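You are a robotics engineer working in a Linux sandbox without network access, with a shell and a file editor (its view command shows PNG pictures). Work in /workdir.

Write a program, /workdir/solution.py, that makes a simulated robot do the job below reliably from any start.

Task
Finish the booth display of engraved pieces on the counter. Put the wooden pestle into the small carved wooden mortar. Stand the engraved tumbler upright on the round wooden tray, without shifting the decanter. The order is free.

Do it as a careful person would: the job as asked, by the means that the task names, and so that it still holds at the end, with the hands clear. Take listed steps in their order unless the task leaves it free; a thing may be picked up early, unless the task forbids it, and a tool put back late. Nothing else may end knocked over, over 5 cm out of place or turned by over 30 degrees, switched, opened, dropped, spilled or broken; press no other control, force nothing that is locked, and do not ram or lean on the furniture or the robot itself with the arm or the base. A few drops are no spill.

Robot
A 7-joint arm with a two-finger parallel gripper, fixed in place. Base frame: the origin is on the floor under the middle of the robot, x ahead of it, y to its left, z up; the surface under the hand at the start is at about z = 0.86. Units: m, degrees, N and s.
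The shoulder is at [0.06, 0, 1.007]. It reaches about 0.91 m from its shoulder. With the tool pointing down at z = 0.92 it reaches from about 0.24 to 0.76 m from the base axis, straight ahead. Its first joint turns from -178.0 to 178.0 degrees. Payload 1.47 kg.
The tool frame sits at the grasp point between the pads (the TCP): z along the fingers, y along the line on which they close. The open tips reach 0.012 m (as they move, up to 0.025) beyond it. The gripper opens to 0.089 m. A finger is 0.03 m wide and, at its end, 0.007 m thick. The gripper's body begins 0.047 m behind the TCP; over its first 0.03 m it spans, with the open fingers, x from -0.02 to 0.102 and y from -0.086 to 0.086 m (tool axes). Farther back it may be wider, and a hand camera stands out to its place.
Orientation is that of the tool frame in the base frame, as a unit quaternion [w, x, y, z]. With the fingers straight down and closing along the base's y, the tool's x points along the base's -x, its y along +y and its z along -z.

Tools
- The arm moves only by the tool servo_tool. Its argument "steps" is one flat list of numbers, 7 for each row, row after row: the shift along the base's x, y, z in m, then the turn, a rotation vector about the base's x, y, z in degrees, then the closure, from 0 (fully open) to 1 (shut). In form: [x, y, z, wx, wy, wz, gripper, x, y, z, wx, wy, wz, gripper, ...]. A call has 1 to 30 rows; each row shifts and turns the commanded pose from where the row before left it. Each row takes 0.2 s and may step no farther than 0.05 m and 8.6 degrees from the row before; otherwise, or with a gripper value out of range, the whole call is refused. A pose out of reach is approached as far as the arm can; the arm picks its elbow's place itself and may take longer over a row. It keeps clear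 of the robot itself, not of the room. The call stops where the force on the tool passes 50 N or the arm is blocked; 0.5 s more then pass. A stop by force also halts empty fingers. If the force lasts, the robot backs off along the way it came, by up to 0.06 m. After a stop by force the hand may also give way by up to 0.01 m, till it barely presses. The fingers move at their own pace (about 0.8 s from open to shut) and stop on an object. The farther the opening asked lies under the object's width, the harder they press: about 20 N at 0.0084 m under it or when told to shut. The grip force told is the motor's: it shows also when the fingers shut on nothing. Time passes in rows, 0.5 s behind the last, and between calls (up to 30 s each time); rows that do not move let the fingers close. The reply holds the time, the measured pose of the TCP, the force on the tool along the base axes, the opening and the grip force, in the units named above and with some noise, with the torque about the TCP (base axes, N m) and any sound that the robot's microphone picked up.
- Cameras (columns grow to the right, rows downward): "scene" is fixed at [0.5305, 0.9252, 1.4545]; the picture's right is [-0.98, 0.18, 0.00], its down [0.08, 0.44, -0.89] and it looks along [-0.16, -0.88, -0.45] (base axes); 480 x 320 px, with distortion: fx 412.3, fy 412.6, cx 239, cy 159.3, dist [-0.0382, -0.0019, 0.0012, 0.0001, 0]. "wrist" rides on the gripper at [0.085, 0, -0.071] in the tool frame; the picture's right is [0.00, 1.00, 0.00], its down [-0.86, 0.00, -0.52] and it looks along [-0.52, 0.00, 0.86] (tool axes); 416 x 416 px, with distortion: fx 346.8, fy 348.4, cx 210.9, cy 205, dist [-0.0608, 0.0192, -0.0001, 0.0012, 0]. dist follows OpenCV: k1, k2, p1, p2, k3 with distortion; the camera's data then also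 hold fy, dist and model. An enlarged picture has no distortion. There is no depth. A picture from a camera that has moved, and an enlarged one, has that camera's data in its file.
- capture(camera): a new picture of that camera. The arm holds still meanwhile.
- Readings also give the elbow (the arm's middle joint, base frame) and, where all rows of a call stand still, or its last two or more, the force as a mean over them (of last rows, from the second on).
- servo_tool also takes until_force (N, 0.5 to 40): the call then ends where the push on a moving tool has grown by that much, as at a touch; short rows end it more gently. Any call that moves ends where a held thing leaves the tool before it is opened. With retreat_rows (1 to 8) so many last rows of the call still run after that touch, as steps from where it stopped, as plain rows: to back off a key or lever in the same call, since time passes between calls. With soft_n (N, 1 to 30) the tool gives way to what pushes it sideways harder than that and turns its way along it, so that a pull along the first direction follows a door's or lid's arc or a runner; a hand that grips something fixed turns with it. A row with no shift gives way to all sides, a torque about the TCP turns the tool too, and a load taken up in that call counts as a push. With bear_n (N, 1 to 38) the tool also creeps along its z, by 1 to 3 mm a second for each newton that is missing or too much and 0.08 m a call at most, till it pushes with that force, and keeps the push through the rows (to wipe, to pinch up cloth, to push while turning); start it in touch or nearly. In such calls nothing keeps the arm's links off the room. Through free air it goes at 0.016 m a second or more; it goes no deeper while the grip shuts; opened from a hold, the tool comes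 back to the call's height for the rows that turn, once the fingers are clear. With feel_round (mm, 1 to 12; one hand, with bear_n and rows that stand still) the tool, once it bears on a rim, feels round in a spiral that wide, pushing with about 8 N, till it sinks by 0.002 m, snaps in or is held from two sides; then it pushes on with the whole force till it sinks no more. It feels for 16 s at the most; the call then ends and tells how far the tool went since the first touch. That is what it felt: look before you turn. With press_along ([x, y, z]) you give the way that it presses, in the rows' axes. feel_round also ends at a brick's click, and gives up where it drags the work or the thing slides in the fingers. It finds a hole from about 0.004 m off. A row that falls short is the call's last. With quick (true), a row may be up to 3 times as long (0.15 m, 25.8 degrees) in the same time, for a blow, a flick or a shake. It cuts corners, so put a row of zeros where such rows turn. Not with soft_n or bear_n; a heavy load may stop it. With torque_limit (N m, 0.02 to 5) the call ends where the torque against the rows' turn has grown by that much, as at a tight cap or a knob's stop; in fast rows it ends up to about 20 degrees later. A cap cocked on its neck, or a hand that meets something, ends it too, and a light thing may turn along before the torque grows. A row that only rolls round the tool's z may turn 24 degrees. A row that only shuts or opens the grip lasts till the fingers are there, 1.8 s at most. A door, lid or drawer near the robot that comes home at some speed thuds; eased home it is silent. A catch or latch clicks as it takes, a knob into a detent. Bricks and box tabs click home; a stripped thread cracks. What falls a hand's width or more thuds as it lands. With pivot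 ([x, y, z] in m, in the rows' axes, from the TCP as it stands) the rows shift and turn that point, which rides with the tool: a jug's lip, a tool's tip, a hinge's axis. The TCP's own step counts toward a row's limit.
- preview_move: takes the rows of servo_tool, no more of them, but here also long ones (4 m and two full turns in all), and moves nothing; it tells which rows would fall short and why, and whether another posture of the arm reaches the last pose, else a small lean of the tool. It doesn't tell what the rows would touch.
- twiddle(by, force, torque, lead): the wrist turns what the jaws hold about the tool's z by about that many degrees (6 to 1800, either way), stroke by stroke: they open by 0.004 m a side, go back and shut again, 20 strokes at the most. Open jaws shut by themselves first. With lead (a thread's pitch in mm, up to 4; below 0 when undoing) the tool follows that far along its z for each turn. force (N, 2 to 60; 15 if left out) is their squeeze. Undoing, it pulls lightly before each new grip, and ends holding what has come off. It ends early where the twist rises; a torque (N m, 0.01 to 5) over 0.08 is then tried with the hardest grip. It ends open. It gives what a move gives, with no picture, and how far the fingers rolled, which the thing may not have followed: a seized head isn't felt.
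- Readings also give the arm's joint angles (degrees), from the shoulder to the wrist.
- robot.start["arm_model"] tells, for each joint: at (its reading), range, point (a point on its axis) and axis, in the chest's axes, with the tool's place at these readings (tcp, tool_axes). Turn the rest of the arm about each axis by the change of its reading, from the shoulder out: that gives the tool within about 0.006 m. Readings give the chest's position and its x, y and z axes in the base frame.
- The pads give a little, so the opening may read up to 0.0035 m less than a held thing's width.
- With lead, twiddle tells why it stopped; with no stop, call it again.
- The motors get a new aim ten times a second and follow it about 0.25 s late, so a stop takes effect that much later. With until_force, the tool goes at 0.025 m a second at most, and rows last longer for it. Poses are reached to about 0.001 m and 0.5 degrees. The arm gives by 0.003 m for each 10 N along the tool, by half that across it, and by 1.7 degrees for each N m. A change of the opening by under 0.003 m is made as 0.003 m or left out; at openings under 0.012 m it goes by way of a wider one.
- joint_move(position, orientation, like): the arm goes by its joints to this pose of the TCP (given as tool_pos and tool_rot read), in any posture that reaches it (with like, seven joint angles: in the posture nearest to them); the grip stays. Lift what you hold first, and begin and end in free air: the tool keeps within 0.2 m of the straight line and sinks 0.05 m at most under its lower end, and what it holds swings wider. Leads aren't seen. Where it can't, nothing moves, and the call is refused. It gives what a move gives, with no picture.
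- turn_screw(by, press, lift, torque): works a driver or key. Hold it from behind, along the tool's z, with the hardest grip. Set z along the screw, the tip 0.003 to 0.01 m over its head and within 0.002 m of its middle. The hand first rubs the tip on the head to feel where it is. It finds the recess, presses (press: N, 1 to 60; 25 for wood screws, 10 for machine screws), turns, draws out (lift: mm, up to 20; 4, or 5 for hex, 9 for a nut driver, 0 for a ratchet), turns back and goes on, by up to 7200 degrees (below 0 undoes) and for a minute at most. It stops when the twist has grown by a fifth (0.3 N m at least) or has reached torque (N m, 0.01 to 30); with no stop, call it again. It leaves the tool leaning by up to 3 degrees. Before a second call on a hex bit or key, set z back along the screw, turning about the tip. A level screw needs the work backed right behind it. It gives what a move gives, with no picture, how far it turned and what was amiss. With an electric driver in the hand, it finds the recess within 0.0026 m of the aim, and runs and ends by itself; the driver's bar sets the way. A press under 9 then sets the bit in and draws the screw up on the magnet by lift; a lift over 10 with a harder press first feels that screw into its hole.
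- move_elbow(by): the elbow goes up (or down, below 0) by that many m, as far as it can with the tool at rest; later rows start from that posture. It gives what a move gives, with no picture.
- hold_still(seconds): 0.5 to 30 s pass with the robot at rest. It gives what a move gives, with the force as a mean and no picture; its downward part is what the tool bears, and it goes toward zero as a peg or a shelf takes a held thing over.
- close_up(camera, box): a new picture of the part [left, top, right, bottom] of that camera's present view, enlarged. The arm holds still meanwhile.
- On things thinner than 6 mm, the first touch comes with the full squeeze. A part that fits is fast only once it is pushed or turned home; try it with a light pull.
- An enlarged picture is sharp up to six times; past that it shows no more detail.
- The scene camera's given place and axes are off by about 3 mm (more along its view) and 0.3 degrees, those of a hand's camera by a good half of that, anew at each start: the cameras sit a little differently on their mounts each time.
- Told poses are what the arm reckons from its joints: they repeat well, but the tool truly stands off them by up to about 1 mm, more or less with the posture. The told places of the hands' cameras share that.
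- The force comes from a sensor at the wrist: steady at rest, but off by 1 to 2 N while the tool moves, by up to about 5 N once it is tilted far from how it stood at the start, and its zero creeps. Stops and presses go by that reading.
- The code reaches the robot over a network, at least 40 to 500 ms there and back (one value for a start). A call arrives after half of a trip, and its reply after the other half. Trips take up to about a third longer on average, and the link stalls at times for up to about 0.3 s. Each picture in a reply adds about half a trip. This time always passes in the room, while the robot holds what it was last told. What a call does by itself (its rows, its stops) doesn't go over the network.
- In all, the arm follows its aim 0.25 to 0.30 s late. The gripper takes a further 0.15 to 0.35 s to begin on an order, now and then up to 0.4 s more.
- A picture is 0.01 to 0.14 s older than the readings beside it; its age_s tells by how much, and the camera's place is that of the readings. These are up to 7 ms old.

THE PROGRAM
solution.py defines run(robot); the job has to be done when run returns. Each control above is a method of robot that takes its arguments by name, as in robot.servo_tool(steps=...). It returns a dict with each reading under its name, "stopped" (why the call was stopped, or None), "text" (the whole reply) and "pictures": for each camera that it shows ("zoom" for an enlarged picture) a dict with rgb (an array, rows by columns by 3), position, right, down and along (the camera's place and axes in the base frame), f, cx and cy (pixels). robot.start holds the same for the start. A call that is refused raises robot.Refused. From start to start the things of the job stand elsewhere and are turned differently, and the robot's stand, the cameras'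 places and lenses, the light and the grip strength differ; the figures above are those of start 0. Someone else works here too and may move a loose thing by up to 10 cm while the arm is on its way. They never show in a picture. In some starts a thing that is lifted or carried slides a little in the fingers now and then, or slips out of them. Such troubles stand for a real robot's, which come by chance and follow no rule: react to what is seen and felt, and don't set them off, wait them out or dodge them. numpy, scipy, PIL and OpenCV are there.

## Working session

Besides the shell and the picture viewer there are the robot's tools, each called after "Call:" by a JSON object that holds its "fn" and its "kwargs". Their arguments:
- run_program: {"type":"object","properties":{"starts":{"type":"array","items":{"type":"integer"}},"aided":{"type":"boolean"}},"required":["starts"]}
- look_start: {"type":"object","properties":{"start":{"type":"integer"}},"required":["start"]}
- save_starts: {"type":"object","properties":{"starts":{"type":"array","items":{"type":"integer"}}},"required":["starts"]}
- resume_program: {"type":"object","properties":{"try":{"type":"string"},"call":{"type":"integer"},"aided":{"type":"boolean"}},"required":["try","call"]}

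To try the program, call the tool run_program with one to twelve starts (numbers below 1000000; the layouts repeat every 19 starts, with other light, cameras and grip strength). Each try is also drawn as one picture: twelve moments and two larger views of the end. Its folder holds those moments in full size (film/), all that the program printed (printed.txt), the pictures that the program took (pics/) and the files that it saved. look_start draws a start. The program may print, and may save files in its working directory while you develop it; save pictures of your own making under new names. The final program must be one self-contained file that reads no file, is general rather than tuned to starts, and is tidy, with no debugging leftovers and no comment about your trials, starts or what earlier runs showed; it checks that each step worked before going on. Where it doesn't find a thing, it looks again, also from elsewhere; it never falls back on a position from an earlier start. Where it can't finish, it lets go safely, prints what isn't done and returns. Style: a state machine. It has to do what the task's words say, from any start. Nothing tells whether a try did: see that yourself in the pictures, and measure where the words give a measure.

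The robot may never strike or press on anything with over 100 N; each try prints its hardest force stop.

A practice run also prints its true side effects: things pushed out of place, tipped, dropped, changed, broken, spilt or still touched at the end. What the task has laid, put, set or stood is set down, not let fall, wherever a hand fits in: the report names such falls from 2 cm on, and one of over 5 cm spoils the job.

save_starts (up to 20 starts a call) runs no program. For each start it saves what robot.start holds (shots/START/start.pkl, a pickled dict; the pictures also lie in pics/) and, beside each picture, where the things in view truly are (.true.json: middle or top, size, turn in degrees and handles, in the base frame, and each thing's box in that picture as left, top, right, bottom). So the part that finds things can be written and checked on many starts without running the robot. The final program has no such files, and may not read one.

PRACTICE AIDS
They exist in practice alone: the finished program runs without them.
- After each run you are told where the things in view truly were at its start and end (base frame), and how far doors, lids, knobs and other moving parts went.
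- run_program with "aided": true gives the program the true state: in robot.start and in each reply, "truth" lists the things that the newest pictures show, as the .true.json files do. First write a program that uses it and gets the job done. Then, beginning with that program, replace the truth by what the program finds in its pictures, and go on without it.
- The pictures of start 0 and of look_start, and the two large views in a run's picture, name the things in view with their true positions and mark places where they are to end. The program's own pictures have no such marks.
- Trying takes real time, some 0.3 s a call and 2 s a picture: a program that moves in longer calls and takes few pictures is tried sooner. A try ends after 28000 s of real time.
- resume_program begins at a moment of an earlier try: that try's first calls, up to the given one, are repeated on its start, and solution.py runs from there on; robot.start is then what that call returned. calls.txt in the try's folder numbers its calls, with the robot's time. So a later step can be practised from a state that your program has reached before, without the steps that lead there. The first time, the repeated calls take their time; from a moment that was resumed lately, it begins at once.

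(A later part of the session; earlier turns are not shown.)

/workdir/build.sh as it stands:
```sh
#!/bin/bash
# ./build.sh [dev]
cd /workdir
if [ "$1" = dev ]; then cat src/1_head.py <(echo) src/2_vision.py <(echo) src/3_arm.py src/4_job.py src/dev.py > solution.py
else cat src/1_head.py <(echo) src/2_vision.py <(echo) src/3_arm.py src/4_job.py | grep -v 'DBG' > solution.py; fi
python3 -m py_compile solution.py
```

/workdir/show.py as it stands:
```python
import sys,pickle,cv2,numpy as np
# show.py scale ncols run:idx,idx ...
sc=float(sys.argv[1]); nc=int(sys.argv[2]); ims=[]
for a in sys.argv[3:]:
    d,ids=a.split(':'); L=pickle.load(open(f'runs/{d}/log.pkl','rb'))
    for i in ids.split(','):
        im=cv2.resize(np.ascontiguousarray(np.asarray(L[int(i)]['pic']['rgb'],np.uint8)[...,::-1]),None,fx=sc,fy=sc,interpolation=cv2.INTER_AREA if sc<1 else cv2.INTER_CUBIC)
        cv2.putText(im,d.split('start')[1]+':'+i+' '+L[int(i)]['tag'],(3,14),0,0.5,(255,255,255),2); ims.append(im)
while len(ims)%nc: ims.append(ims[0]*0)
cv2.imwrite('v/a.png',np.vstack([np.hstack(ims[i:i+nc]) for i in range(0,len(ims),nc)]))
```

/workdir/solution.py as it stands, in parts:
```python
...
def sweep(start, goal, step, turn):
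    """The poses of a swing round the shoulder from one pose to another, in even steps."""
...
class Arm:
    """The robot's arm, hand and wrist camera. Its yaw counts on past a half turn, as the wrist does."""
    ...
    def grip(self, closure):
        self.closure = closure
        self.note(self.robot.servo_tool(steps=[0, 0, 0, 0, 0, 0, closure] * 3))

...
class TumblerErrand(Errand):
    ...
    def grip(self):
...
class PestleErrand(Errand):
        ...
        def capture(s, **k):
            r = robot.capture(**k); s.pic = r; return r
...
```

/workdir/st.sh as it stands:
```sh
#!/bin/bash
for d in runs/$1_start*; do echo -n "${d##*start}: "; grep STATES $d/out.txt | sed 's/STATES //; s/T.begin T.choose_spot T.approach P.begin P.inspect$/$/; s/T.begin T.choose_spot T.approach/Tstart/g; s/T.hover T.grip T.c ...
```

Call:
{"fn": "run_program", "kwargs": {"starts": [20,23,24,26,27,28,31,33,35,38], "aided": true}}

```text
start 20: the program ran to its end; ended at 94 s after 52 calls; force stops 0; side effects: none; picture: runs/013_start20/film.png
truly, at the start (base frame, m): wooden pestle middle [0.049, 0.431, 0.872], turned -45.0 degrees; wooden mortar middle [0.355, 0.657, 0.912], turned 56.0 degrees; engraved tumbler middle [0.37, 0.269, 0.909], turned -20.0 degrees; wooden tray top [0.631, 0.494, 0.872], turned -45.0 degrees
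truly, at the end (base frame, m): wooden pestle middle [0.049, 0.431, 0.872], turned -45.0 degrees; wooden mortar middle [0.355, 0.657, 0.912], turned 56.0 degrees; engraved tumbler middle [0.567, 0.467, 0.921], turned -110.0 degrees; wooden tray top [0.631, 0.494, 0.872], turned -45.0 degrees; slate coaster middle [0.394, 0.409, 0.862], turned -47.0 degrees; wooden coaster middle [0.495, 0.311, 0.862], turned -42.0 degrees; glass tile middle [0.601, 0.212, 0.862], turned -47.0 degrees; glass stopper middle [0.694, 0.548, 1.087], turned -65.0 degrees; star stencil middle [0.286, 0.541, 0.86], turned -42.0 degrees
truly, parts that move: red turn button turns from 0 (shut) to 90 (open) degrees: -0 at the start, -0 to -0 on the way, -0 at the end; first string upper planter turns from 0 (shut) to 12 (open) degrees: -0 at the start, -0 to -0 on the way, -0 at the end; first string lowest planter turns from 0 (shut) to 12 (open) degrees: 0 at the start, 0 to 0 on the way, 0 at the end; first string lower planter turns from 0 (shut) to 12 (open) degrees: 0 at the start, 0 to 0 on the way, 0 at the end
slip at 0.140 [(0.127, 0.928, 9), (0.127, 0.928, 9)] 0.0763
Done: standing the tumbler on the tray.
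Done: putting the pestle into the mortar.

start 23: the program ran to its end; ended at 124 s after 71 calls; force stops 0; side effects: none; picture: runs/013_start23/film.png
truly, at the start (base frame, m): wooden pestle middle [0.084, 0.395, 0.872], turned -45.0 degrees; wooden mortar middle [0.366, 0.608, 0.912], turned -31.0 degrees; engraved tumbler middle [0.414, 0.227, 0.909], turned 70.0 degrees; wooden tray top [0.666, 0.458, 0.872], turned -45.0 degrees; star stencil middle [0.322, 0.506, 0.86], turned -42.0 degrees; slate coaster middle [0.43, 0.374, 0.862], turned -47.0 degrees; heart stencil middle [0.223, 0.598, 0.86], turned -49.0 degrees
truly, at the end (base frame, m): wooden pestle middle [0.084, 0.395, 0.872], turned -45.0 degrees; wooden mortar middle [0.366, 0.608, 0.912], turned -31.0 degrees; engraved tumbler middle [0.622, 0.427, 0.921], turned -15.0 degrees; wooden tray top [0.666, 0.458, 0.872], turned -45.0 degrees; slate coaster middle [0.43, 0.374, 0.862], turned -47.0 degrees; wooden coaster middle [0.53, 0.276, 0.862], turned -42.0 degrees; glass tile middle [0.636, 0.177, 0.862], turned -47.0 degrees; star stencil middle [0.322, 0.506, 0.86], turned -42.0 degrees; glass stopper middle [0.729, 0.513, 1.087], turned -65.0 degrees
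truly, parts that move: first string upper planter turns from 0 (shut) to 12 (open) degrees: -0 at the start, -0 to -0 on the way, -0 at the end; red turn button turns from 0 (shut) to 90 (open) degrees: -0 at the start, -0 to -0 on the way, -0 at the end; first string lowest planter turns from 0 (shut) to 12 (open) degrees: 0 at the start, 0 to 0 on the way, 0 at the end; first string lower planter turns from 0 (shut) to 12 (open) degrees: 0 at the start, 0 to 0 on the way, 0 at the end; second string lower planter turns from 0 (shut) to 12 (open) degrees: 0 at the start, 0 to 0 on the way, 0 at the end
slip at 0.237 [(0.219, 0.914, 0), (0.219, 0.914, 0)] 0.0716
Done: standing the tumbler on the tray.
Done: putting the pestle into the mortar.

start 24: the program ran to its end; ended at 111 s after 72 calls; force stops 0; side effects: none; picture: runs/013_start24/film.png
truly, at the start (base frame, m): wooden pestle middle [0.289, 0.27, 0.872], turned -90.0 degrees; wooden mortar middle [0.651, 0.201, 0.912], turned 4.0 degrees; engraved tumbler middle [0.373, 0.047, 0.909], turned -126.0 degrees; wooden tray top [0.745, -0.097, 0.872], turned -90.0 degrees; slate coaster middle [0.518, 0.01, 0.862], turned -92.0 degrees; wooden coaster middle [0.52, -0.13, 0.862], turned -87.0 degrees; glass tile middle [0.525, -0.275, 0.862], turned -92.0 degrees
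truly, at the end (base frame, m): wooden pestle middle [0.289, 0.27, 0.872], turned -90.0 degrees; wooden mortar middle [0.651, 0.201, 0.912], turned 4.0 degrees; engraved tumbler middle [0.693, -0.091, 0.921], turned 147.0 degrees; wooden tray top [0.745, -0.097, 0.872], turned -90.0 degrees; slate coaster middle [0.518, 0.01, 0.862], turned -92.0 degrees; wooden coaster middle [0.521, -0.131, 0.862], turned -88.0 degrees; glass stopper middle [0.828, -0.104, 1.087], turned -110.0 degrees; glass tile middle [0.525, -0.275, 0.862], turned -92.0 degrees; star stencil middle [0.535, 0.18, 0.86], turned -87.0 degrees; wooden tray middle [0.745, -0.097, 0.871], turned -138.0 degrees; glass decanter middle [0.828, -0.104, 0.974], turned -110.0 degrees
truly, parts that move: first string upper planter turns from 0 (shut) to 12 (open) degrees: -0 at the start, -0 to -0 on the way, -0 at the end; red turn button turns from 0 (shut) to 90 (open) degrees: -0 at the start, -0 to -0 on the way, -0 at the end; first string lower planter turns from 0 (shut) to 12 (open) degrees: 0 at the start, 0 to 0 on the way, 0 at the end; second string lowest planter turns from 0 (shut) to 12 (open) degrees: 0 at the start, 0 to 0 on the way, 0 at the end; second string lower planter turns from 0 (shut) to 12 (open) degrees: 0 at the start, 0 to 0 on the way, 0 at the end
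slip at 0.222 [(0.205, 0.915, 2), (0.204, 0.915, 3)] 0.072
Done: standing the tumbler on the tray.
Done: putting the pestle into the mortar.

start 26: the program ran to its end; ended at 75 s after 58 calls; force stops 0; side effects: none; picture: runs/013_start26/film.png
truly, at the start (base frame, m): wooden pestle middle [0.389, 0.27, 0.872], turned -90.0 degrees; wooden mortar middle [0.81, 0.328, 0.912], turned -90.0 degrees; engraved tumbler middle [0.426, -0.107, 0.909], turned 75.0 degrees; wooden tray top [0.845, -0.097, 0.872], turned -90.0 degrees; heart stencil middle [0.63, 0.315, 0.86], turned -94.0 degrees
truly, at the end (base frame, m): wooden pestle middle [0.389, 0.27, 0.872], turned -90.0 degrees; wooden mortar middle [0.81, 0.328, 0.912], turned -90.0 degrees; engraved tumbler middle [0.775, -0.08, 0.921], turned -7.0 degrees; wooden tray top [0.845, -0.097, 0.872], turned -90.0 degrees; slate coaster middle [0.618, 0.01, 0.862], turned -92.0 degrees; wooden coaster middle [0.62, -0.13, 0.862], turned -87.0 degrees; glass tile middle [0.625, -0.275, 0.862], turned -92.0 degrees; star stencil middle [0.635, 0.18, 0.86], turned -87.0 degrees
truly, parts that move: first string upper planter turns from 0 (shut) to 12 (open) degrees: -0 at the start, -0 to -0 on the way, -0 at the end; first string lowest planter turns from 0 (shut) to 12 (open) degrees: 0 at the start, 0 to 0 on the way, 0 at the end; first string lower planter turns from 0 (shut) to 12 (open) degrees: 0 at the start, 0 to 0 on the way, 0 at the end
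slip at 0.140 [(0.127, 0.928, 9), (0.126, 0.928, 9)] 0.0757
Done: standing the tumbler on the tray.
Done: putting the pestle into the mortar.

start 27: the program ran to its end; ended at 92 s after 67 calls; force stops 0; side effects: none; picture: runs/013_start27/film.png
truly, at the start (base frame, m): wooden pestle middle [0.049, 0.431, 0.872], turned -45.0 degrees; wooden mortar middle [0.262, 0.719, 0.912], turned 148.0 degrees; engraved tumbler middle [0.288, 0.292, 0.909], turned 12.0 degrees; wooden tray top [0.631, 0.494, 0.872], turned -45.0 degrees
truly, at the end (base frame, m): wooden pestle middle [0.049, 0.431, 0.872], turned -45.0 degrees; wooden mortar middle [0.262, 0.719, 0.912], turned 148.0 degrees; engraved tumbler middle [0.575, 0.453, 0.921], turned -61.0 degrees; wooden tray top [0.631, 0.494, 0.872], turned -45.0 degrees; wooden coaster middle [0.498, 0.309, 0.862], turned -43.0 degrees; slate coaster middle [0.395, 0.409, 0.862], turned -47.0 degrees; glass tile middle [0.601, 0.212, 0.862], turned -47.0 degrees; glass stopper middle [0.694, 0.548, 1.087], turned -65.0 degrees; star stencil middle [0.286, 0.541, 0.86], turned -42.0 degrees
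truly, parts that move: red turn button turns from 0 (shut) to 90 (open) degrees: -0 at the start, -0 to -0 on the way, -0 at the end; first string upper planter turns from 0 (shut) to 12 (open) degrees: -0 at the start, -0 to -0 on the way, -0 at the end; first string lowest planter turns from 0 (shut) to 12 (open) degrees: 0 at the start, 0 to 0 on the way, 0 at the end; first string lower planter turns from 0 (shut) to 12 (open) degrees: 0 at the start, 0 to 0 on the way, 0 at the end
slip at 0.228 [(0.22, 0.915, 12), (0.216, 0.914, 11)] 0.0679
Done: standing the tumbler on the tray.
Done: putting the pestle into the mortar.

start 28: the program ran to its end; ended at 110 s after 69 calls; force stops 0; side effects: none; picture: runs/013_start28/film.png
truly, at the start (base frame, m): wooden pestle middle [0.049, 0.431, 0.872], turned -45.0 degrees; wooden mortar middle [0.349, 0.641, 0.912], turned -90.0 degrees; engraved tumbler middle [0.258, 0.27, 0.909], turned -11.0 degrees; wooden tray top [0.631, 0.494, 0.872], turned -45.0 degrees
truly, at the end (base frame, m): wooden pestle middle [0.049, 0.431, 0.872], turned -45.0 degrees; wooden mortar middle [0.349, 0.641, 0.912], turned -90.0 degrees; engraved tumbler middle [0.596, 0.459, 0.921], turned -97.0 degrees; wooden tray top [0.631, 0.494, 0.872], turned -45.0 degrees; wooden coaster middle [0.499, 0.306, 0.862], turned -43.0 degrees; slate coaster middle [0.394, 0.409, 0.862], turned -47.0 degrees; glass tile middle [0.601, 0.212, 0.862], turned -47.0 degrees; glass stopper middle [0.694, 0.548, 1.087], turned -65.0 degrees; star stencil middle [0.286, 0.541, 0.86], turned -42.0 degrees
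truly, parts that move: red turn button turns from 0 (shut) to 90 (open) degrees: -0 at the start, -0 to -0 on the way, -0 at the end; first string upper planter turns from 0 (shut) to 12 (open) degrees: -0 at the start, -0 to -0 on the way, -0 at the end; first string lower planter turns from 0 (shut) to 12 (open) degrees: 0 at the start, 0 to 0 on the way, 0 at the end; first string lowest planter turns from 0 (shut) to 12 (open) degrees: 0 at the start, 0 to 0 on the way, 0 at the end; second string lowest planter turns from 0 (shut) to 12 (open) degrees: 0 at the start, 0 to 0 on the way, 0 at the end; second string lower planter turns from 0 (shut) to 12 (open) degrees: 0 at the start, 0 to 0 on the way, 0 at the end
slip at 0.212 [(0.199, 0.917, 8), (0.199, 0.917, 9)] 0.074
Done: standing the tumbler on the tray.
Done: putting the pestle into the mortar.

start 31: the program ran to its end; ended at 98 s after 75 calls; force stops 0; side effects: none; picture: runs/013_start31/film.png
truly, at the start (base frame, m): wooden pestle middle [0.289, 0.32, 0.872], turned -90.0 degrees; wooden mortar middle [0.71, 0.378, 0.912], turned -90.0 degrees; engraved tumbler middle [0.32, 0.147, 0.909], turned -145.0 degrees; wooden tray top [0.745, -0.047, 0.872], turned -90.0 degrees; wooden coaster middle [0.52, -0.08, 0.862], turned -87.0 degrees; slate coaster middle [0.518, 0.06, 0.862], turned -92.0 degrees; glass tile middle [0.525, -0.225, 0.862], turned -92.0 degrees
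truly, at the end (base frame, m): wooden pestle middle [0.289, 0.32, 0.872], turned -90.0 degrees; wooden mortar middle [0.71, 0.378, 0.912], turned -90.0 degrees; engraved tumbler middle [0.692, -0.035, 0.921], turned 102.0 degrees; wooden tray top [0.745, -0.047, 0.872], turned -90.0 degrees; wooden coaster middle [0.52, -0.08, 0.862], turned -87.0 degrees; slate coaster middle [0.518, 0.06, 0.862], turned -92.0 degrees; glass stopper middle [0.828, -0.054, 1.087], turned -110.0 degrees; glass tile middle [0.525, -0.225, 0.862], turned -92.0 degrees; wooden tray middle [0.745, -0.047, 0.871], turned -138.0 degrees; star stencil middle [0.535, 0.23, 0.86], turned -87.0 degrees; glass decanter middle [0.828, -0.054, 0.974], turned -110.0 degrees; red turn button middle [0.563, -0.335, 0.894], turned to -0.0 degrees (shut 0.0, open 90.0)
truly, parts that move: first string upper planter turns from 0 (shut) to 12 (open) degrees: -0 at the start, -0 to -0 on the way, -0 at the end; second string upper planter turns from 0 (shut) to 12 (open) degrees: 0 at the start, 0 to 0 on the way, 0 at the end; red turn button turns from 0 (shut) to 90 (open) degrees: -0 at the start, -0 to -0 on the way, -0 at the end; first string lower planter turns from 0 (shut) to 12 (open) degrees: 0 at the start, 0 to 0 on the way, 0 at the end; first string lowest planter turns from 0 (shut) to 12 (open) degrees: 0 at the start, 0 to 0 on the way, 0 at the end; second string lower planter turns from 0 (shut) to 12 (open) degrees: 0 at the start, 0 to 0 on the way, 0 at the end
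slip at 0.220 [(0.205, 0.915, 6), (0.204, 0.915, 6)] 0.0733
Done: standing the tumbler on the tray.
Done: putting the pestle into the mortar.

start 33: the program ran to its end; ended at 96 s after 74 calls; force stops 0; side effects: none; picture: runs/013_start33/film.png
truly, at the start (base frame, m): wooden pestle middle [0.049, 0.431, 0.872], turned -45.0 degrees; wooden mortar middle [0.312, 0.668, 0.912], turned 32.0 degrees; engraved tumbler middle [0.177, 0.377, 0.909], turned 59.0 degrees; wooden tray top [0.631, 0.494, 0.872], turned -45.0 degrees; slate coaster middle [0.394, 0.409, 0.862], turned -47.0 degrees; star stencil middle [0.286, 0.541, 0.86], turned -42.0 degrees; wooden coaster middle [0.495, 0.311, 0.862], turned -42.0 degrees; heart stencil middle [0.187, 0.633, 0.86], turned -49.0 degrees
truly, at the end (base frame, m): wooden pestle middle [0.049, 0.431, 0.872], turned -45.0 degrees; wooden mortar middle [0.312, 0.668, 0.912], turned 32.0 degrees; engraved tumbler middle [0.591, 0.464, 0.921], turned -23.0 degrees; wooden tray top [0.631, 0.494, 0.872], turned -45.0 degrees; wooden coaster middle [0.495, 0.311, 0.862], turned -42.0 degrees; slate coaster middle [0.394, 0.409, 0.862], turned -47.0 degrees; glass tile middle [0.601, 0.212, 0.862], turned -47.0 degrees; glass stopper middle [0.694, 0.548, 1.087], turned -65.0 degrees; star stencil middle [0.286, 0.541, 0.86], turned -42.0 degrees
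truly, parts that move: red turn button turns from 0 (shut) to 90 (open) degrees: -0 at the start, -0 to -0 on the way, -0 at the end; first string upper planter turns from 0 (shut) to 12 (open) degrees: -0 at the start, -0 to -0 on the way, -0 at the end; left counter cupboard door turns from 0 (shut) to 108 (open) degrees: 0 at the start, 0 to 0 on the way, 0 at the end; first string lowest planter turns from 0 (shut) to 12 (open) degrees: 0 at the start, 0 to 0 on the way, 0 at the end; first string lower planter turns from 0 (shut) to 12 (open) degrees: 0 at the start, 0 to 0 on the way, 0 at the end; second string lower planter turns from 0 (shut) to 12 (open) degrees: 0 at the start, 0 to 0 on the way, 0 at the end
slip at 0.108 [(0.095, 0.921, 0), (0.093, 0.921, 0)] 0.072
Done: standing the tumbler on the tray.
Done: putting the pestle into the mortar.

start 35: the program ran to its end; ended at 109 s after 73 calls; force stops 0; side effects: none; picture: runs/013_start35/film.png
truly, at the start (base frame, m): wooden pestle middle [0.013, 0.466, 0.872], turned -45.0 degrees; wooden mortar middle [0.237, 0.742, 0.912], turned -47.0 degrees; engraved tumbler middle [0.25, 0.162, 0.909], turned 3.0 degrees; wooden tray top [0.595, 0.529, 0.872], turned -45.0 degrees; slate coaster middle [0.359, 0.444, 0.862], turned -47.0 degrees; wooden coaster middle [0.459, 0.347, 0.862], turned -42.0 degrees
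truly, at the end (base frame, m): wooden pestle middle [0.013, 0.466, 0.872], turned -45.0 degrees; wooden mortar middle [0.237, 0.742, 0.912], turned -47.0 degrees; engraved tumbler middle [0.551, 0.497, 0.921], turned -72.0 degrees; wooden tray top [0.595, 0.529, 0.872], turned -45.0 degrees; wooden coaster middle [0.458, 0.349, 0.862], turned -42.0 degrees; slate coaster middle [0.359, 0.444, 0.862], turned -47.0 degrees; glass tile middle [0.566, 0.248, 0.862], turned -47.0 degrees; glass stopper middle [0.658, 0.583, 1.087], turned -65.0 degrees
truly, parts that move: red turn button turns from 0 (shut) to 90 (open) degrees: -0 at the start, -0 to -0 on the way, -0 at the end; first string upper planter turns from 0 (shut) to 12 (open) degrees: -0 at the start, -0 to -0 on the way, -0 at the end; first string lowest planter turns from 0 (shut) to 12 (open) degrees: 0 at the start, 0 to 0 on the way, 0 at the end; first string lower planter turns from 0 (shut) to 12 (open) degrees: 0 at the start, 0 to 0 on the way, 0 at the end
slip at 0.225 [(0.206, 0.914, 1), (0.205, 0.914, 0)] 0.0733
Done: standing the tumbler on the tray.
Done: putting the pestle into the mortar.

start 38: the program ran to its end; ended at 106 s after 85 calls; force stops 0; side effects: none; picture: runs/013_start38/film.png
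truly, at the start (base frame, m): wooden pestle middle [0.289, 0.27, 0.872], turned -90.0 degrees; wooden mortar middle [0.673, 0.22, 0.912], turned -41.0 degrees; engraved tumbler middle [0.317, 0.1, 0.909], turned 73.0 degrees; wooden tray top [0.745, -0.097, 0.872], turned -90.0 degrees; slate coaster middle [0.518, 0.01, 0.862], turned -92.0 degrees; wooden coaster middle [0.52, -0.13, 0.862], turned -87.0 degrees
truly, at the end (base frame, m): wooden pestle middle [0.289, 0.27, 0.872], turned -90.0 degrees; wooden mortar middle [0.673, 0.22, 0.912], turned -41.0 degrees; engraved tumbler middle [0.696, -0.075, 0.921], turned -7.0 degrees; wooden tray top [0.745, -0.097, 0.872], turned -90.0 degrees; slate coaster middle [0.518, 0.01, 0.862], turned -92.0 degrees; wooden coaster middle [0.52, -0.13, 0.862], turned -87.0 degrees; glass stopper middle [0.828, -0.104, 1.087], turned -110.0 degrees; glass tile middle [0.525, -0.275, 0.862], turned -92.0 degrees; star stencil middle [0.535, 0.18, 0.86], turned -87.0 degrees; wooden tray middle [0.745, -0.097, 0.871], turned -138.0 degrees; glass decanter middle [0.828, -0.104, 0.974], turned -110.0 degrees
truly, parts that move: first string upper planter turns from 0 (shut) to 12 (open) degrees: -0 at the start, -0 to -0 on the way, -0 at the end; second string upper planter turns from 0 (shut) to 12 (open) degrees: 0 at the start, 0 to 0 on the way, 0 at the end; red turn button turns from 0 (shut) to 90 (open) degrees: -0 at the start, -0 to -0 on the way, -0 at the end; first string lower planter turns from 0 (shut) to 12 (open) degrees: 0 at the start, 0 to 0 on the way, 0 at the end; second string lowest planter turns from 0 (shut) to 12 (open) degrees: 0 at the start, 0 to 0 on the way, 0 at the end; second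 string lower planter turns from 0 (shut) to 12 (open) degrees: 0 at the start, 0 to 0 on the way, 0 at the end
slip at 0.217 [(0.204, 0.914, 8), (0.203, 0.914, 8)] 0.0736
Done: standing the tumbler on the tray.
Done: putting the pestle into the mortar.
```

```bash
cd /workdir && cat > src/hook_drop.py <<'E'

_run2 = run
def run(robot):
    h = int(abs(robot.start['tool_pos'][0] * 1e4 + robot.start['joint angles'][0] * 10))
    f = 0.15 + 0.8 * ((h * 0.6180339) % 1); stage = STAGES[h % len(STAGES)]; done = []; count = Counter()
    move = Arm.move
    def move2(self, goal, **k):
        who = sys._getframe(1).f_code.co_name
        if not done and self.closure == 1 and self.opening < 0.03:
            count[who] += 1
            if (who, count[who]) == stage:
                done.append(1)
                poses = sweep(self.pose, goal, 0.004, 1.0); n = int(f * len(poses))
                move(self, poses[n], **k); z = self.position[2]
                self.closure = 0.7
                move(self, poses[min(n + 20, len(poses) - 1)], step=0.012, turn=3.0)
                self.grip(0.7); self.grip(1)
                r = robot.capture(camera='scene'); u = [t for t in r['truth'] if t['name'] == 'wooden pestle']
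                print('drop in', stage, '%.2f z %.3f' % (f, z), [(x['centre'], x['yaw'], x['tilt']) for x in u], self.opening)
        return move(self, goal, **k)
    Arm.move = move2
    _run2(robot)
E
./build.sh dev; (echo "STAGES=[('carry',2),('face_mortar',1),('insert',1),('insert',2),('face_mortar',1)]"; cat src/hook_drop.py) >> solution.py
```

```text
(no output)
```

Call:
{"fn": "run_program", "kwargs": {"starts": [19,20,21,22,23,24,25,26,27,30], "aided": true}}

```text
start 19: the program ran to its end; ended at 300 s after 201 calls; force stops 0; side effects: none; picture: runs/014_start19/film.png
truly, at the start (base frame, m): wooden pestle middle [0.289, 0.27, 0.872], turned -90.0 degrees; wooden mortar middle [0.673, 0.22, 0.912], turned -41.0 degrees; engraved tumbler middle [0.317, 0.1, 0.909], turned 73.0 degrees; wooden tray top [0.745, -0.097, 0.872], turned -90.0 degrees; wooden coaster middle [0.52, -0.13, 0.862], turned -87.0 degrees; glass tile middle [0.525, -0.275, 0.862], turned -92.0 degrees; slate coaster middle [0.518, 0.01, 0.862], turned -92.0 degrees
truly, at the end (base frame, m): wooden pestle middle [0.56, 0.171, 0.872], turned 109.0 degrees; wooden mortar middle [0.673, 0.22, 0.912], turned -41.0 degrees; engraved tumbler middle [0.688, -0.09, 0.921], turned -34.0 degrees; wooden tray top [0.745, -0.097, 0.872], turned -90.0 degrees; red turn button middle [0.563, -0.385, 0.894], turned to -0.0 degrees (shut 0.0, open 90.0); glass tile middle [0.525, -0.275, 0.862], turned -92.0 degrees; stencil jig middle [0.56, -0.455, 0.875], turned -90.0 degrees; wooden coaster middle [0.52, -0.13, 0.862], turned -87.0 degrees; black turn button middle [0.563, -0.525, 0.894], turned to 0.0 degrees (shut 0.0, open 90.0)
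truly, parts that move: second string upper planter turns from 0 (shut) to 12 (open) degrees: 0 at the start, 0 to 0 on the way, 0 at the end; red turn button turns from 0 (shut) to 90 (open) degrees: -0 at the start, -0 to -0 on the way, -0 at the end; first string lower planter turns from 0 (shut) to 12 (open) degrees: 0 at the start, 0 to 0 on the way, 0 at the end; second string lower planter turns from 0 (shut) to 12 (open) degrees: 0 at the start, 0 to 0 on the way, 0 at the end; top left drawer unit drawer slides from 0 (shut) to 475 (open) mm: 0 at the start, 0 to 0 on the way, 0 at the end; left counter cupboard door turns from 0 (shut) to 108 (open) degrees: 0 at the start, 0 to 0 on the way, 0 at the end; black turn button turns from 0 (shut) to 90 (open) degrees: 0 at the start, 0 to 0 on the way, 0 at the end
drop in ('face_mortar', 1) 0.42 z 1.007 [([0.56, 0.171, 0.872], 109.0, 90)] 0.0
Done: standing the tumbler on the tray.
Not done: putting the pestle into the mortar (the pestle wasn't found).

start 20: the program ran to its end; ended at 325 s after 169 calls; force stops 0; side effects: none; picture: runs/014_start20/film.png
truly, at the start (base frame, m): wooden pestle middle [0.049, 0.431, 0.872], turned -45.0 degrees; wooden mortar middle [0.355, 0.657, 0.912], turned 56.0 degrees; engraved tumbler middle [0.37, 0.269, 0.909], turned -20.0 degrees; wooden tray top [0.631, 0.494, 0.872], turned -45.0 degrees
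truly, at the end (base frame, m): wooden pestle middle [0.334, 0.552, 0.872], turned -10.0 degrees; wooden mortar middle [0.355, 0.657, 0.912], turned 56.0 degrees; engraved tumbler middle [0.589, 0.467, 0.921], turned -105.0 degrees; wooden tray top [0.631, 0.494, 0.872], turned -45.0 degrees
truly, parts that move: red turn button turns from 0 (shut) to 90 (open) degrees: -0 at the start, -0 to -0 on the way, -0 at the end; first string upper planter turns from 0 (shut) to 12 (open) degrees: -0 at the start, -0 to -0 on the way, -0 at the end; first string lowest planter turns from 0 (shut) to 12 (open) degrees: 0 at the start, 0 to 0 on the way, 0 at the end; first string lower planter turns from 0 (shut) to 12 (open) degrees: 0 at the start, 0 to 0 on the way, 0 at the end; second string lower planter turns from 0 (shut) to 12 (open) degrees: 0 at the start, 0 to 0 on the way, 0 at the end; top left drawer unit drawer slides from 0 (shut) to 475 (open) mm: 0 at the start, 0 to 0 on the way, 0 at the end; left counter cupboard door turns from 0 (shut) to 108 (open) degrees: 0 at the start, 0 to 0 on the way, 0 at the end; black turn button turns from 0 (shut) to 90 (open) degrees: 0 at the start, 0 to 0 on the way, 0 at the end
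drop in ('face_mortar', 1) 0.65 z 1.039 [([0.334, 0.552, 0.872], -10.0, 90)] 0.0
Done: standing the tumbler on the tray.
Not done: putting the pestle into the mortar (the pestle wasn't found).

start 21: the program ran to its end; ended at 167 s after 113 calls; force stops 0; side effects: none; picture: runs/014_start21/film.png
truly, at the start (base frame, m): wooden pestle middle [0.289, 0.22, 0.872], turned -90.0 degrees; wooden mortar middle [0.681, 0.14, 0.912], turned 172.0 degrees; engraved tumbler middle [0.335, -0.2, 0.909], turned 15.0 degrees; wooden tray top [0.745, -0.147, 0.872], turned -90.0 degrees; star stencil middle [0.535, 0.13, 0.86], turned -87.0 degrees; heart stencil middle [0.53, 0.265, 0.86], turned -94.0 degrees
truly, at the end (base frame, m): wooden pestle middle [0.666, 0.136, 0.953], turned 68.0 degrees; wooden mortar middle [0.681, 0.14, 0.912], turned 172.0 degrees; engraved tumbler middle [0.691, -0.14, 0.921], turned -49.0 degrees; wooden tray top [0.745, -0.147, 0.872], turned -90.0 degrees; star stencil middle [0.535, 0.13, 0.86], turned -87.0 degrees; slate coaster middle [0.518, -0.04, 0.862], turned -92.0 degrees; heart stencil middle [0.53, 0.265, 0.86], turned -94.0 degrees; wooden coaster middle [0.52, -0.18, 0.862], turned -87.0 degrees; air plant middle [0.691, 0.399, 1.011], turned -90.0 degrees; glass stopper middle [0.828, -0.154, 1.087], turned -110.0 degrees
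truly, parts that move: first string upper planter turns from 0 (shut) to 12 (open) degrees: -0 at the start, -0 to -0 on the way, -0 at the end; red turn button turns from 0 (shut) to 90 (open) degrees: -0 at the start, -0 to -0 on the way, -0 at the end; first string lowest planter turns from 0 (shut) to 12 (open) degrees: 0 at the start, 0 to 0 on the way, 0 at the end; first string lower planter turns from 0 (shut) to 12 (open) degrees: 0 at the start, 0 to 0 on the way, 0 at the end; second string lower planter turns from 0 (shut) to 12 (open) degrees: 0 at the start, 0 to 0 on the way, 0 at the end; top left drawer unit drawer slides from 0 (shut) to 475 (open) mm: 0 at the start, 0 to 0 on the way, 0 at the end; left counter cupboard door turns from 0 (shut) to 108 (open) degrees: 0 at the start, 0 to 0 on the way, 0 at the end
drop in ('carry', 2) 0.66 z 0.939 [([0.403, 0.14, 0.872], 158.0, 90)] 0.0
Done: standing the tumbler on the tray.
Done: putting the pestle into the mortar.

start 22: the program ran to its end; ended at 144 s after 92 calls; force stops 0; side effects: none; picture: runs/014_start22/film.png
truly, at the start (base frame, m): wooden pestle middle [0.389, 0.22, 0.872], turned -90.0 degrees; wooden mortar middle [0.81, 0.278, 0.912], turned -90.0 degrees; engraved tumbler middle [0.403, -0.104, 0.909], turned 19.0 degrees; wooden tray top [0.845, -0.147, 0.872], turned -90.0 degrees; wooden coaster middle [0.62, -0.18, 0.862], turned -87.0 degrees
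truly, at the end (base frame, m): wooden pestle middle [0.797, 0.279, 0.952], turned 96.0 degrees; wooden mortar middle [0.81, 0.278, 0.912], turned -90.0 degrees; engraved tumbler middle [0.791, -0.141, 0.921], turned -61.0 degrees; wooden tray top [0.845, -0.147, 0.872], turned -90.0 degrees; star stencil middle [0.635, 0.13, 0.86], turned -87.0 degrees; heart stencil middle [0.63, 0.265, 0.86], turned -94.0 degrees; slate coaster middle [0.618, -0.04, 0.862], turned -92.0 degrees
truly, parts that move: first string upper planter turns from 0 (shut) to 12 (open) degrees: -0 at the start, -0 to -0 on the way, -0 at the end; red turn button turns from 0 (shut) to 90 (open) degrees: -0 at the start, -0 to -0 on the way, -0 at the end; first string lowest planter turns from 0 (shut) to 12 (open) degrees: 0 at the start, 0 to 0 on the way, 0 at the end; first string lower planter turns from 0 (shut) to 12 (open) degrees: 0 at the start, 0 to 0 on the way, 0 at the end; second string lower planter turns from 0 (shut) to 12 (open) degrees: 0 at the start, 0 to 0 on the way, 0 at the end; top left drawer unit drawer slides from 0 (shut) to 475 (open) mm: 0 at the start, 0 to 0 on the way, 0 at the end; left counter cupboard door turns from 0 (shut) to 108 (open) degrees: 0 at the start, 0 to 0 on the way, 0 at the end
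drop in ('insert', 2) 0.87 z 1.080 [([0.797, 0.279, 0.952], 96.0, 21)] 0.0
Done: standing the tumbler on the tray.
Done: putting the pestle into the mortar.

start 23: the program ran to its end; ended at 180 s after 104 calls; force stops 0; side effects: none; picture: runs/014_start23/film.png
truly, at the start (base frame, m): wooden pestle middle [0.084, 0.395, 0.872], turned -45.0 degrees; wooden mortar middle [0.366, 0.608, 0.912], turned -31.0 degrees; engraved tumbler middle [0.414, 0.227, 0.909], turned 70.0 degrees; wooden tray top [0.666, 0.458, 0.872], turned -45.0 degrees; star stencil middle [0.322, 0.506, 0.86], turned -42.0 degrees; slate coaster middle [0.43, 0.374, 0.862], turned -47.0 degrees; heart stencil middle [0.223, 0.598, 0.86], turned -49.0 degrees
truly, at the end (base frame, m): wooden pestle middle [0.311, 0.499, 0.872], turned 148.0 degrees; wooden mortar middle [0.366, 0.608, 0.912], turned -31.0 degrees; engraved tumbler middle [0.628, 0.43, 0.921], turned -14.0 degrees; wooden tray top [0.666, 0.458, 0.872], turned -45.0 degrees; star stencil middle [0.322, 0.506, 0.86], turned -42.0 degrees; slate coaster middle [0.43, 0.374, 0.862], turned -47.0 degrees; heart stencil middle [0.223, 0.598, 0.86], turned -49.0 degrees
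truly, parts that move: first string upper planter turns from 0 (shut) to 12 (open) degrees: -0 at the start, -0 to -0 on the way, -0 at the end; red turn button turns from 0 (shut) to 90 (open) degrees: -0 at the start, -0 to -0 on the way, -0 at the end; first string lowest planter turns from 0 (shut) to 12 (open) degrees: 0 at the start, 0 to 0 on the way, 0 at the end; first string lower planter turns from 0 (shut) to 12 (open) degrees: 0 at the start, 0 to 0 on the way, 0 at the end; second string lower planter turns from 0 (shut) to 12 (open) degrees: 0 at the start, 0 to 0 on the way, 0 at the end; top left drawer unit drawer slides from 0 (shut) to 475 (open) mm: 0 at the start, 0 to 0 on the way, 0 at the end; left counter cupboard door turns from 0 (shut) to 108 (open) degrees: 0 at the start, 0 to 0 on the way, 0 at the end
drop in ('face_mortar', 1) 0.55 z 1.024 [([0.311, 0.499, 0.872], 148.0, 90)] 0.0
Done: standing the tumbler on the tray.
Not done: putting the pestle into the mortar (the pestle lies out of reach).

start 24: the program ran to its end; ended at 272 s after 171 calls; force stops 0; side effects: none; picture: runs/014_start24/film.png
truly, at the start (base frame, m): wooden pestle middle [0.289, 0.27, 0.872], turned -90.0 degrees; wooden mortar middle [0.651, 0.201, 0.912], turned 4.0 degrees; engraved tumbler middle [0.373, 0.047, 0.909], turned -126.0 degrees; wooden tray top [0.745, -0.097, 0.872], turned -90.0 degrees; slate coaster middle [0.518, 0.01, 0.862], turned -92.0 degrees; wooden coaster middle [0.52, -0.13, 0.862], turned -87.0 degrees; glass tile middle [0.525, -0.275, 0.862], turned -92.0 degrees
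truly, at the end (base frame, m): wooden pestle middle [0.558, 0.162, 0.872], turned 104.0 degrees; wooden mortar middle [0.651, 0.201, 0.912], turned 4.0 degrees; engraved tumbler middle [0.695, -0.086, 0.921], turned 150.0 degrees; wooden tray top [0.745, -0.097, 0.872], turned -90.0 degrees; red turn button middle [0.563, -0.385, 0.894], turned to -0.0 degrees (shut 0.0, open 90.0); glass tile middle [0.525, -0.275, 0.862], turned -92.0 degrees; stencil jig middle [0.56, -0.455, 0.875], turned -90.0 degrees; wooden coaster middle [0.52, -0.13, 0.862], turned -87.0 degrees; black turn button middle [0.563, -0.525, 0.894], turned to 0.0 degrees (shut 0.0, open 90.0)
truly, parts that move: first string upper planter turns from 0 (shut) to 12 (open) degrees: -0 at the start, -0 to -0 on the way, -0 at the end; red turn button turns from 0 (shut) to 90 (open) degrees: -0 at the start, -0 to -0 on the way, -0 at the end; first string lower planter turns from 0 (shut) to 12 (open) degrees: 0 at the start, 0 to 0 on the way, 0 at the end; second string lowest planter turns from 0 (shut) to 12 (open) degrees: 0 at the start, 0 to 0 on the way, 0 at the end; second string lower planter turns from 0 (shut) to 12 (open) degrees: 0 at the start, 0 to 0 on the way, 0 at the end; top left drawer unit drawer slides from 0 (shut) to 475 (open) mm: 0 at the start, 0 to 0 on the way, 0 at the end; left counter cupboard door turns from 0 (shut) to 108 (open) degrees: 0 at the start, 0 to 0 on the way, 0 at the end; black turn button turns from 0 (shut) to 90 (open) degrees: 0 at the start, 0 to 0 on the way, 0 at the end
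drop in ('face_mortar', 1) 0.47 z 1.014 [([0.558, 0.162, 0.872], 104.0, 90)] 0.0
Done: standing the tumbler on the tray.
Not done: putting the pestle into the mortar (the pestle wasn't found).

start 25: the program ran to its end; ended at 168 s after 118 calls; force stops 0; side effects: none; picture: runs/014_start25/film.png
truly, at the start (base frame, m): wooden pestle middle [0.049, 0.431, 0.872], turned -45.0 degrees; wooden mortar middle [0.351, 0.688, 0.912], turned -132.0 degrees; engraved tumbler middle [0.3, 0.229, 0.909], turned 86.0 degrees; wooden tray top [0.631, 0.494, 0.872], turned -45.0 degrees
truly, at the end (base frame, m): wooden pestle middle [0.347, 0.673, 0.953], turned 136.0 degrees; wooden mortar middle [0.351, 0.688, 0.912], turned -133.0 degrees; engraved tumbler middle [0.583, 0.466, 0.921], turned -9.0 degrees; wooden tray top [0.631, 0.494, 0.872], turned -45.0 degrees; star stencil middle [0.286, 0.541, 0.86], turned -42.0 degrees; slate coaster middle [0.395, 0.409, 0.862], turned -47.0 degrees; heart stencil middle [0.187, 0.633, 0.86], turned -49.0 degrees; wooden coaster middle [0.495, 0.311, 0.862], turned -42.0 degrees
truly, parts that move: red turn button turns from 0 (shut) to 90 (open) degrees: -0 at the start, -0 to -0 on the way, -0 at the end; first string upper planter turns from 0 (shut) to 12 (open) degrees: -0 at the start, -0 to -0 on the way, -0 at the end; first string lowest planter turns from 0 (shut) to 12 (open) degrees: 0 at the start, 0 to 0 on the way, 0 at the end; first string lower planter turns from 0 (shut) to 12 (open) degrees: 0 at the start, 0 to 0 on the way, 0 at the end; second string lower planter turns from 0 (shut) to 12 (open) degrees: 0 at the start, 0 to 0 on the way, 0 at the end;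 top left drawer unit drawer slides from 0 (shut) to 475 (open) mm: 0 at the start, 0 to 0 on the way, 0 at the end; left counter cupboard door turns from 0 (shut) to 108 (open) degrees: 0 at the start, 0 to 0 on the way, 0 at the end
drop in ('carry', 2) 0.62 z 0.939 [([0.164, 0.399, 0.872], -145.0, 90)] 0.0
Done: standing the tumbler on the tray.
Done: putting the pestle into the mortar.

start 26: the program ran to its end; ended at 141 s after 118 calls; force stops 0; side effects: none; picture: runs/014_start26/film.png
truly, at the start (base frame, m): wooden pestle middle [0.389, 0.27, 0.872], turned -90.0 degrees; wooden mortar middle [0.81, 0.328, 0.912], turned -90.0 degrees; engraved tumbler middle [0.426, -0.107, 0.909], turned 75.0 degrees; wooden tray top [0.845, -0.097, 0.872], turned -90.0 degrees; heart stencil middle [0.63, 0.315, 0.86], turned -94.0 degrees
truly, at the end (base frame, m): wooden pestle middle [0.685, 0.276, 0.872], turned 118.0 degrees; wooden mortar middle [0.81, 0.328, 0.912], turned -90.0 degrees; engraved tumbler middle [0.796, -0.08, 0.921], turned -1.0 degrees; wooden tray top [0.845, -0.097, 0.872], turned -90.0 degrees; star stencil middle [0.635, 0.18, 0.86], turned -87.0 degrees; slate coaster middle [0.618, 0.01, 0.862], turned -92.0 degrees; heart stencil middle [0.63, 0.315, 0.86], turned -94.0 degrees
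truly, parts that move: first string upper planter turns from 0 (shut) to 12 (open) degrees: -0 at the start, -0 to -0 on the way, -0 at the end; first string lowest planter turns from 0 (shut) to 12 (open) degrees: 0 at the start, 0 to 0 on the way, 0 at the end; first string lower planter turns from 0 (shut) to 12 (open) degrees: 0 at the start, 0 to 0 on the way, 0 at the end; second string lower planter turns from 0 (shut) to 12 (open) degrees: 0 at the start, 0 to 0 on the way, 0 at the end; top left drawer unit drawer slides from 0 (shut) to 475 (open) mm: 0 at the start, 0 to 0 on the way, 0 at the end; left counter cupboard door turns from 0 (shut) to 108 (open) degrees: 0 at the start, 0 to 0 on the way, 0 at the end
drop in ('face_mortar', 1) 0.64 z 1.036 [([0.685, 0.276, 0.872], 118.0, 90)] 0.0
Done: standing the tumbler on the tray.
Not done: putting the pestle into the mortar (the pestle lies out of reach).

start 27: the program ran to its end; ended at 142 s after 109 calls; force stops 0; side effects: none; picture: runs/014_start27/film.png
truly, at the start (base frame, m): wooden pestle middle [0.049, 0.431, 0.872], turned -45.0 degrees; wooden mortar middle [0.262, 0.719, 0.912], turned 148.0 degrees; engraved tumbler middle [0.288, 0.292, 0.909], turned 12.0 degrees; wooden tray top [0.631, 0.494, 0.872], turned -45.0 degrees
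truly, at the end (base frame, m): wooden pestle middle [0.231, 0.608, 0.872], turned 163.0 degrees; wooden mortar middle [0.262, 0.719, 0.912], turned 148.0 degrees; engraved tumbler middle [0.589, 0.472, 0.921], turned -61.0 degrees; wooden tray top [0.631, 0.494, 0.872], turned -45.0 degrees; star stencil middle [0.286, 0.541, 0.86], turned -42.0 degrees; slate coaster middle [0.395, 0.409, 0.862], turned -47.0 degrees; heart stencil middle [0.187, 0.633, 0.86], turned -49.0 degrees
truly, parts that move: red turn button turns from 0 (shut) to 90 (open) degrees: -0 at the start, -0 to -0 on the way, -0 at the end; first string upper planter turns from 0 (shut) to 12 (open) degrees: -0 at the start, -0 to -0 on the way, -0 at the end; first string lowest planter turns from 0 (shut) to 12 (open) degrees: 0 at the start, 0 to 0 on the way, 0 at the end; first string lower planter turns from 0 (shut) to 12 (open) degrees: 0 at the start, 0 to 0 on the way, 0 at the end; second string lower planter turns from 0 (shut) to 12 (open) degrees: 0 at the start, 0 to 0 on the way, 0 at the end; top left drawer unit drawer slides from 0 (shut) to 475 (open) mm: 0 at the start, 0 to 0 on the way, 0 at the end; left counter cupboard door turns from 0 (shut) to 108 (open) degrees: 0 at the start, 0 to 0 on the way, 0 at the end
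drop in ('face_mortar', 1) 0.64 z 1.038 [([0.231, 0.608, 0.872], 163.0, 90)] 0.0
Done: standing the tumbler on the tray.
Not done: putting the pestle into the mortar (the pestle lies out of reach).

start 30: the program ran to its end; ended at 204 s after 116 calls; force stops 0; side effects: none; picture: runs/014_start30/film.png
truly, at the start (base frame, m): wooden pestle middle [0.013, 0.466, 0.872], turned -45.0 degrees; wooden mortar middle [0.266, 0.709, 0.912], turned 155.0 degrees; engraved tumbler middle [0.189, 0.393, 0.909], turned -121.0 degrees; wooden tray top [0.595, 0.529, 0.872], turned -45.0 degrees; slate coaster middle [0.359, 0.444, 0.862], turned -47.0 degrees; wooden coaster middle [0.459, 0.347, 0.862], turned -42.0 degrees; star stencil middle [0.251, 0.576, 0.86], turned -42.0 degrees
truly, at the end (base frame, m): wooden pestle middle [0.263, 0.694, 0.953], turned -90.0 degrees; wooden mortar middle [0.266, 0.709, 0.912], turned 155.0 degrees; engraved tumbler middle [0.55, 0.506, 0.921], turned 171.0 degrees; wooden tray top [0.595, 0.529, 0.872], turned -45.0 degrees; slate coaster middle [0.359, 0.444, 0.862], turned -47.0 degrees; star stencil middle [0.251, 0.578, 0.86], turned -42.0 degrees; heart stencil middle [0.15, 0.67, 0.86], turned -49.0 degrees; wooden coaster middle [0.459, 0.347, 0.862], turned -42.0 degrees
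truly, parts that move: red turn button turns from 0 (shut) to 90 (open) degrees: -0 at the start, -0 to -0 on the way, -0 at the end; first string upper planter turns from 0 (shut) to 12 (open) degrees: -0 at the start, -0 to -0 on the way, -0 at the end; second string upper planter turns from 0 (shut) to 12 (open) degrees: 0 at the start, 0 to 0 on the way, 0 at the end; first string lower planter turns from 0 (shut) to 12 (open) degrees: 0 at the start, 0 to 0 on the way, 0 at the end; second string lowest planter turns from 0 (shut) to 12 (open) degrees: 0 at the start, 0 to 0 on the way, 0 at the end; second string lower planter turns from 0 (shut) to 12 (open) degrees: 0 at the start, 0 to 0 on the way, 0 at the end; top left drawer unit drawer slides from 0 (shut) to 475 (open) mm: 0 at the start, 0 to 0 on the way, 0 at the end; left counter cupboard door turns from 0 (shut) to 108 (open) degrees: 0 at the start, 0 to 0 on the way, 0 at the end
drop in ('insert', 1) 0.91 z 1.079 [([0.214, 0.646, 0.872], -115.0, 90)] 0.0
Done: standing the tumbler on the tray.
Done: putting the pestle into the mortar.
```

```bash
cd /workdir && ./st.sh 014 | cut -c1-260; for s in 19 20 24; do awk '/P.recover/{f=1} f{print}' runs/014_start$s/out.txt | grep -v '^   ->' | sed -E "s/\('mortar[^)]*\)//; s/\('tumbler[^)]*\)//" | grep -E "look|dbg|^P" | cut -c1-150 | head -12; done
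```

```text
19: Tstart TRIP Pstart PAIM P.grip P.carry P.face_mortar P.recover P.inspect P.approach PAIM P.approach P.approach P.let_go Tstart Pstart P.approach P.let_go
20: Tstart TRIP Pstart PAIM P.grip P.carry P.face_mortar P.recover P.inspect P.approach P.approach P.let_go Tstart Pstart P.approach P.let_go
21: Tstart TRIP TRIP Pstart PAIM P.grip P.carry P.recover P.inspect PAIM PUT $
22: Tstart TRIP Pstart PAIM P.grip P.carry P.face_mortar P.insert P.recover P.inspect $
23: Tstart TRIP Pstart PAIM P.grip P.carry P.face_mortar P.recover P.inspect P.approach P.choose_grasp P.let_go Tstart Pstart P.approach P.choose_grasp P.let_go
24: Tstart TRIP Pstart PAIM P.grip P.carry P.face_mortar P.recover P.inspect P.approach P.approach P.let_go Tstart Pstart P.approach P.let_go
25: Tstart TRIP TRIP Pstart PAIM P.grip P.carry P.recover P.inspect PAIM PUT $
26: Tstart T.hover T.approach TRIP Pstart PAIM P.grip P.carry P.face_mortar P.recover P.inspect P.approach P.choose_grasp P.let_go Tstart Pstart P.approach P.choose_grasp P.let_go
27: Tstart TRIP Pstart PAIM P.grip P.carry P.face_mortar P.recover P.inspect P.approach P.choose_grasp P.let_go Tstart Pstart P.approach P.choose_grasp P.let_go
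30: Tstart TRIP Pstart PAIM P.grip P.carry P.face_mortar P.insert P.recover P.inspect PAIM PUT $
P.recover
P.inspect
    look 27 ('pestle', [0.56, 0.171, 0.872], 109.0, 90)  
      dbg [(1.0, 31.7), 0.51]
P.approach
    look 28 ('pestle', [0.56, 0.171, 0.872], 109.0, 90)  
      dbg [0.07, 0.99, [(0.139, -0.0), (0.139, 0.21)]]
    look 29 ('pestle', [0.56, 0.171, 0.872], 109.0, 90)  
      dbg [0.09, 0.99, [(0.161, 0.06), (0.155, 0.2)]]
P.approach
    look 30 ('pestle', [0.56, 0.171, 0.872], 109.0, 90)  
      dbg [0.56]
P.recover
P.inspect
    look 23 ('pestle', [0.334, 0.552, 0.872], -10.0, 90)  
      dbg [(1.0, 31.4), 0.54]
P.approach
    look 24 ('pestle', [0.334, 0.552, 0.872], -10.0, 90)  
      dbg [0.77]
    look 25 ('pestle', [0.334, 0.552, 0.872], -10.0, 90)  
      dbg [0.72]
P.approach
    look 26 ('pestle', [0.334, 0.552, 0.872], -10.0, 90)  
      dbg [0.65]
P.recover
P.inspect
    look 25 ('pestle', [0.558, 0.162, 0.872], 104.0, 90)  
      dbg [(1.0, 31.6), 0.51]
P.approach
    look 26 ('pestle', [0.558, 0.162, 0.872], 104.0, 90)  
      dbg [0.69]
    look 27 ('pestle', [0.558, 0.162, 0.872], 104.0, 90)  
      dbg [0.73]
P.approach
    look 28 ('pestle', [0.558, 0.162, 0.872], 104.0, 90)  
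      dbg [0.56]
```

```bash
cd /workdir && python3 show.py 0.9 4 014_start19:27,28,29 014_start20:23,24,25 014_start24:25,26 014_start23:25,26 014_start26:24 014_start27:24
```

```text
(no output)
```

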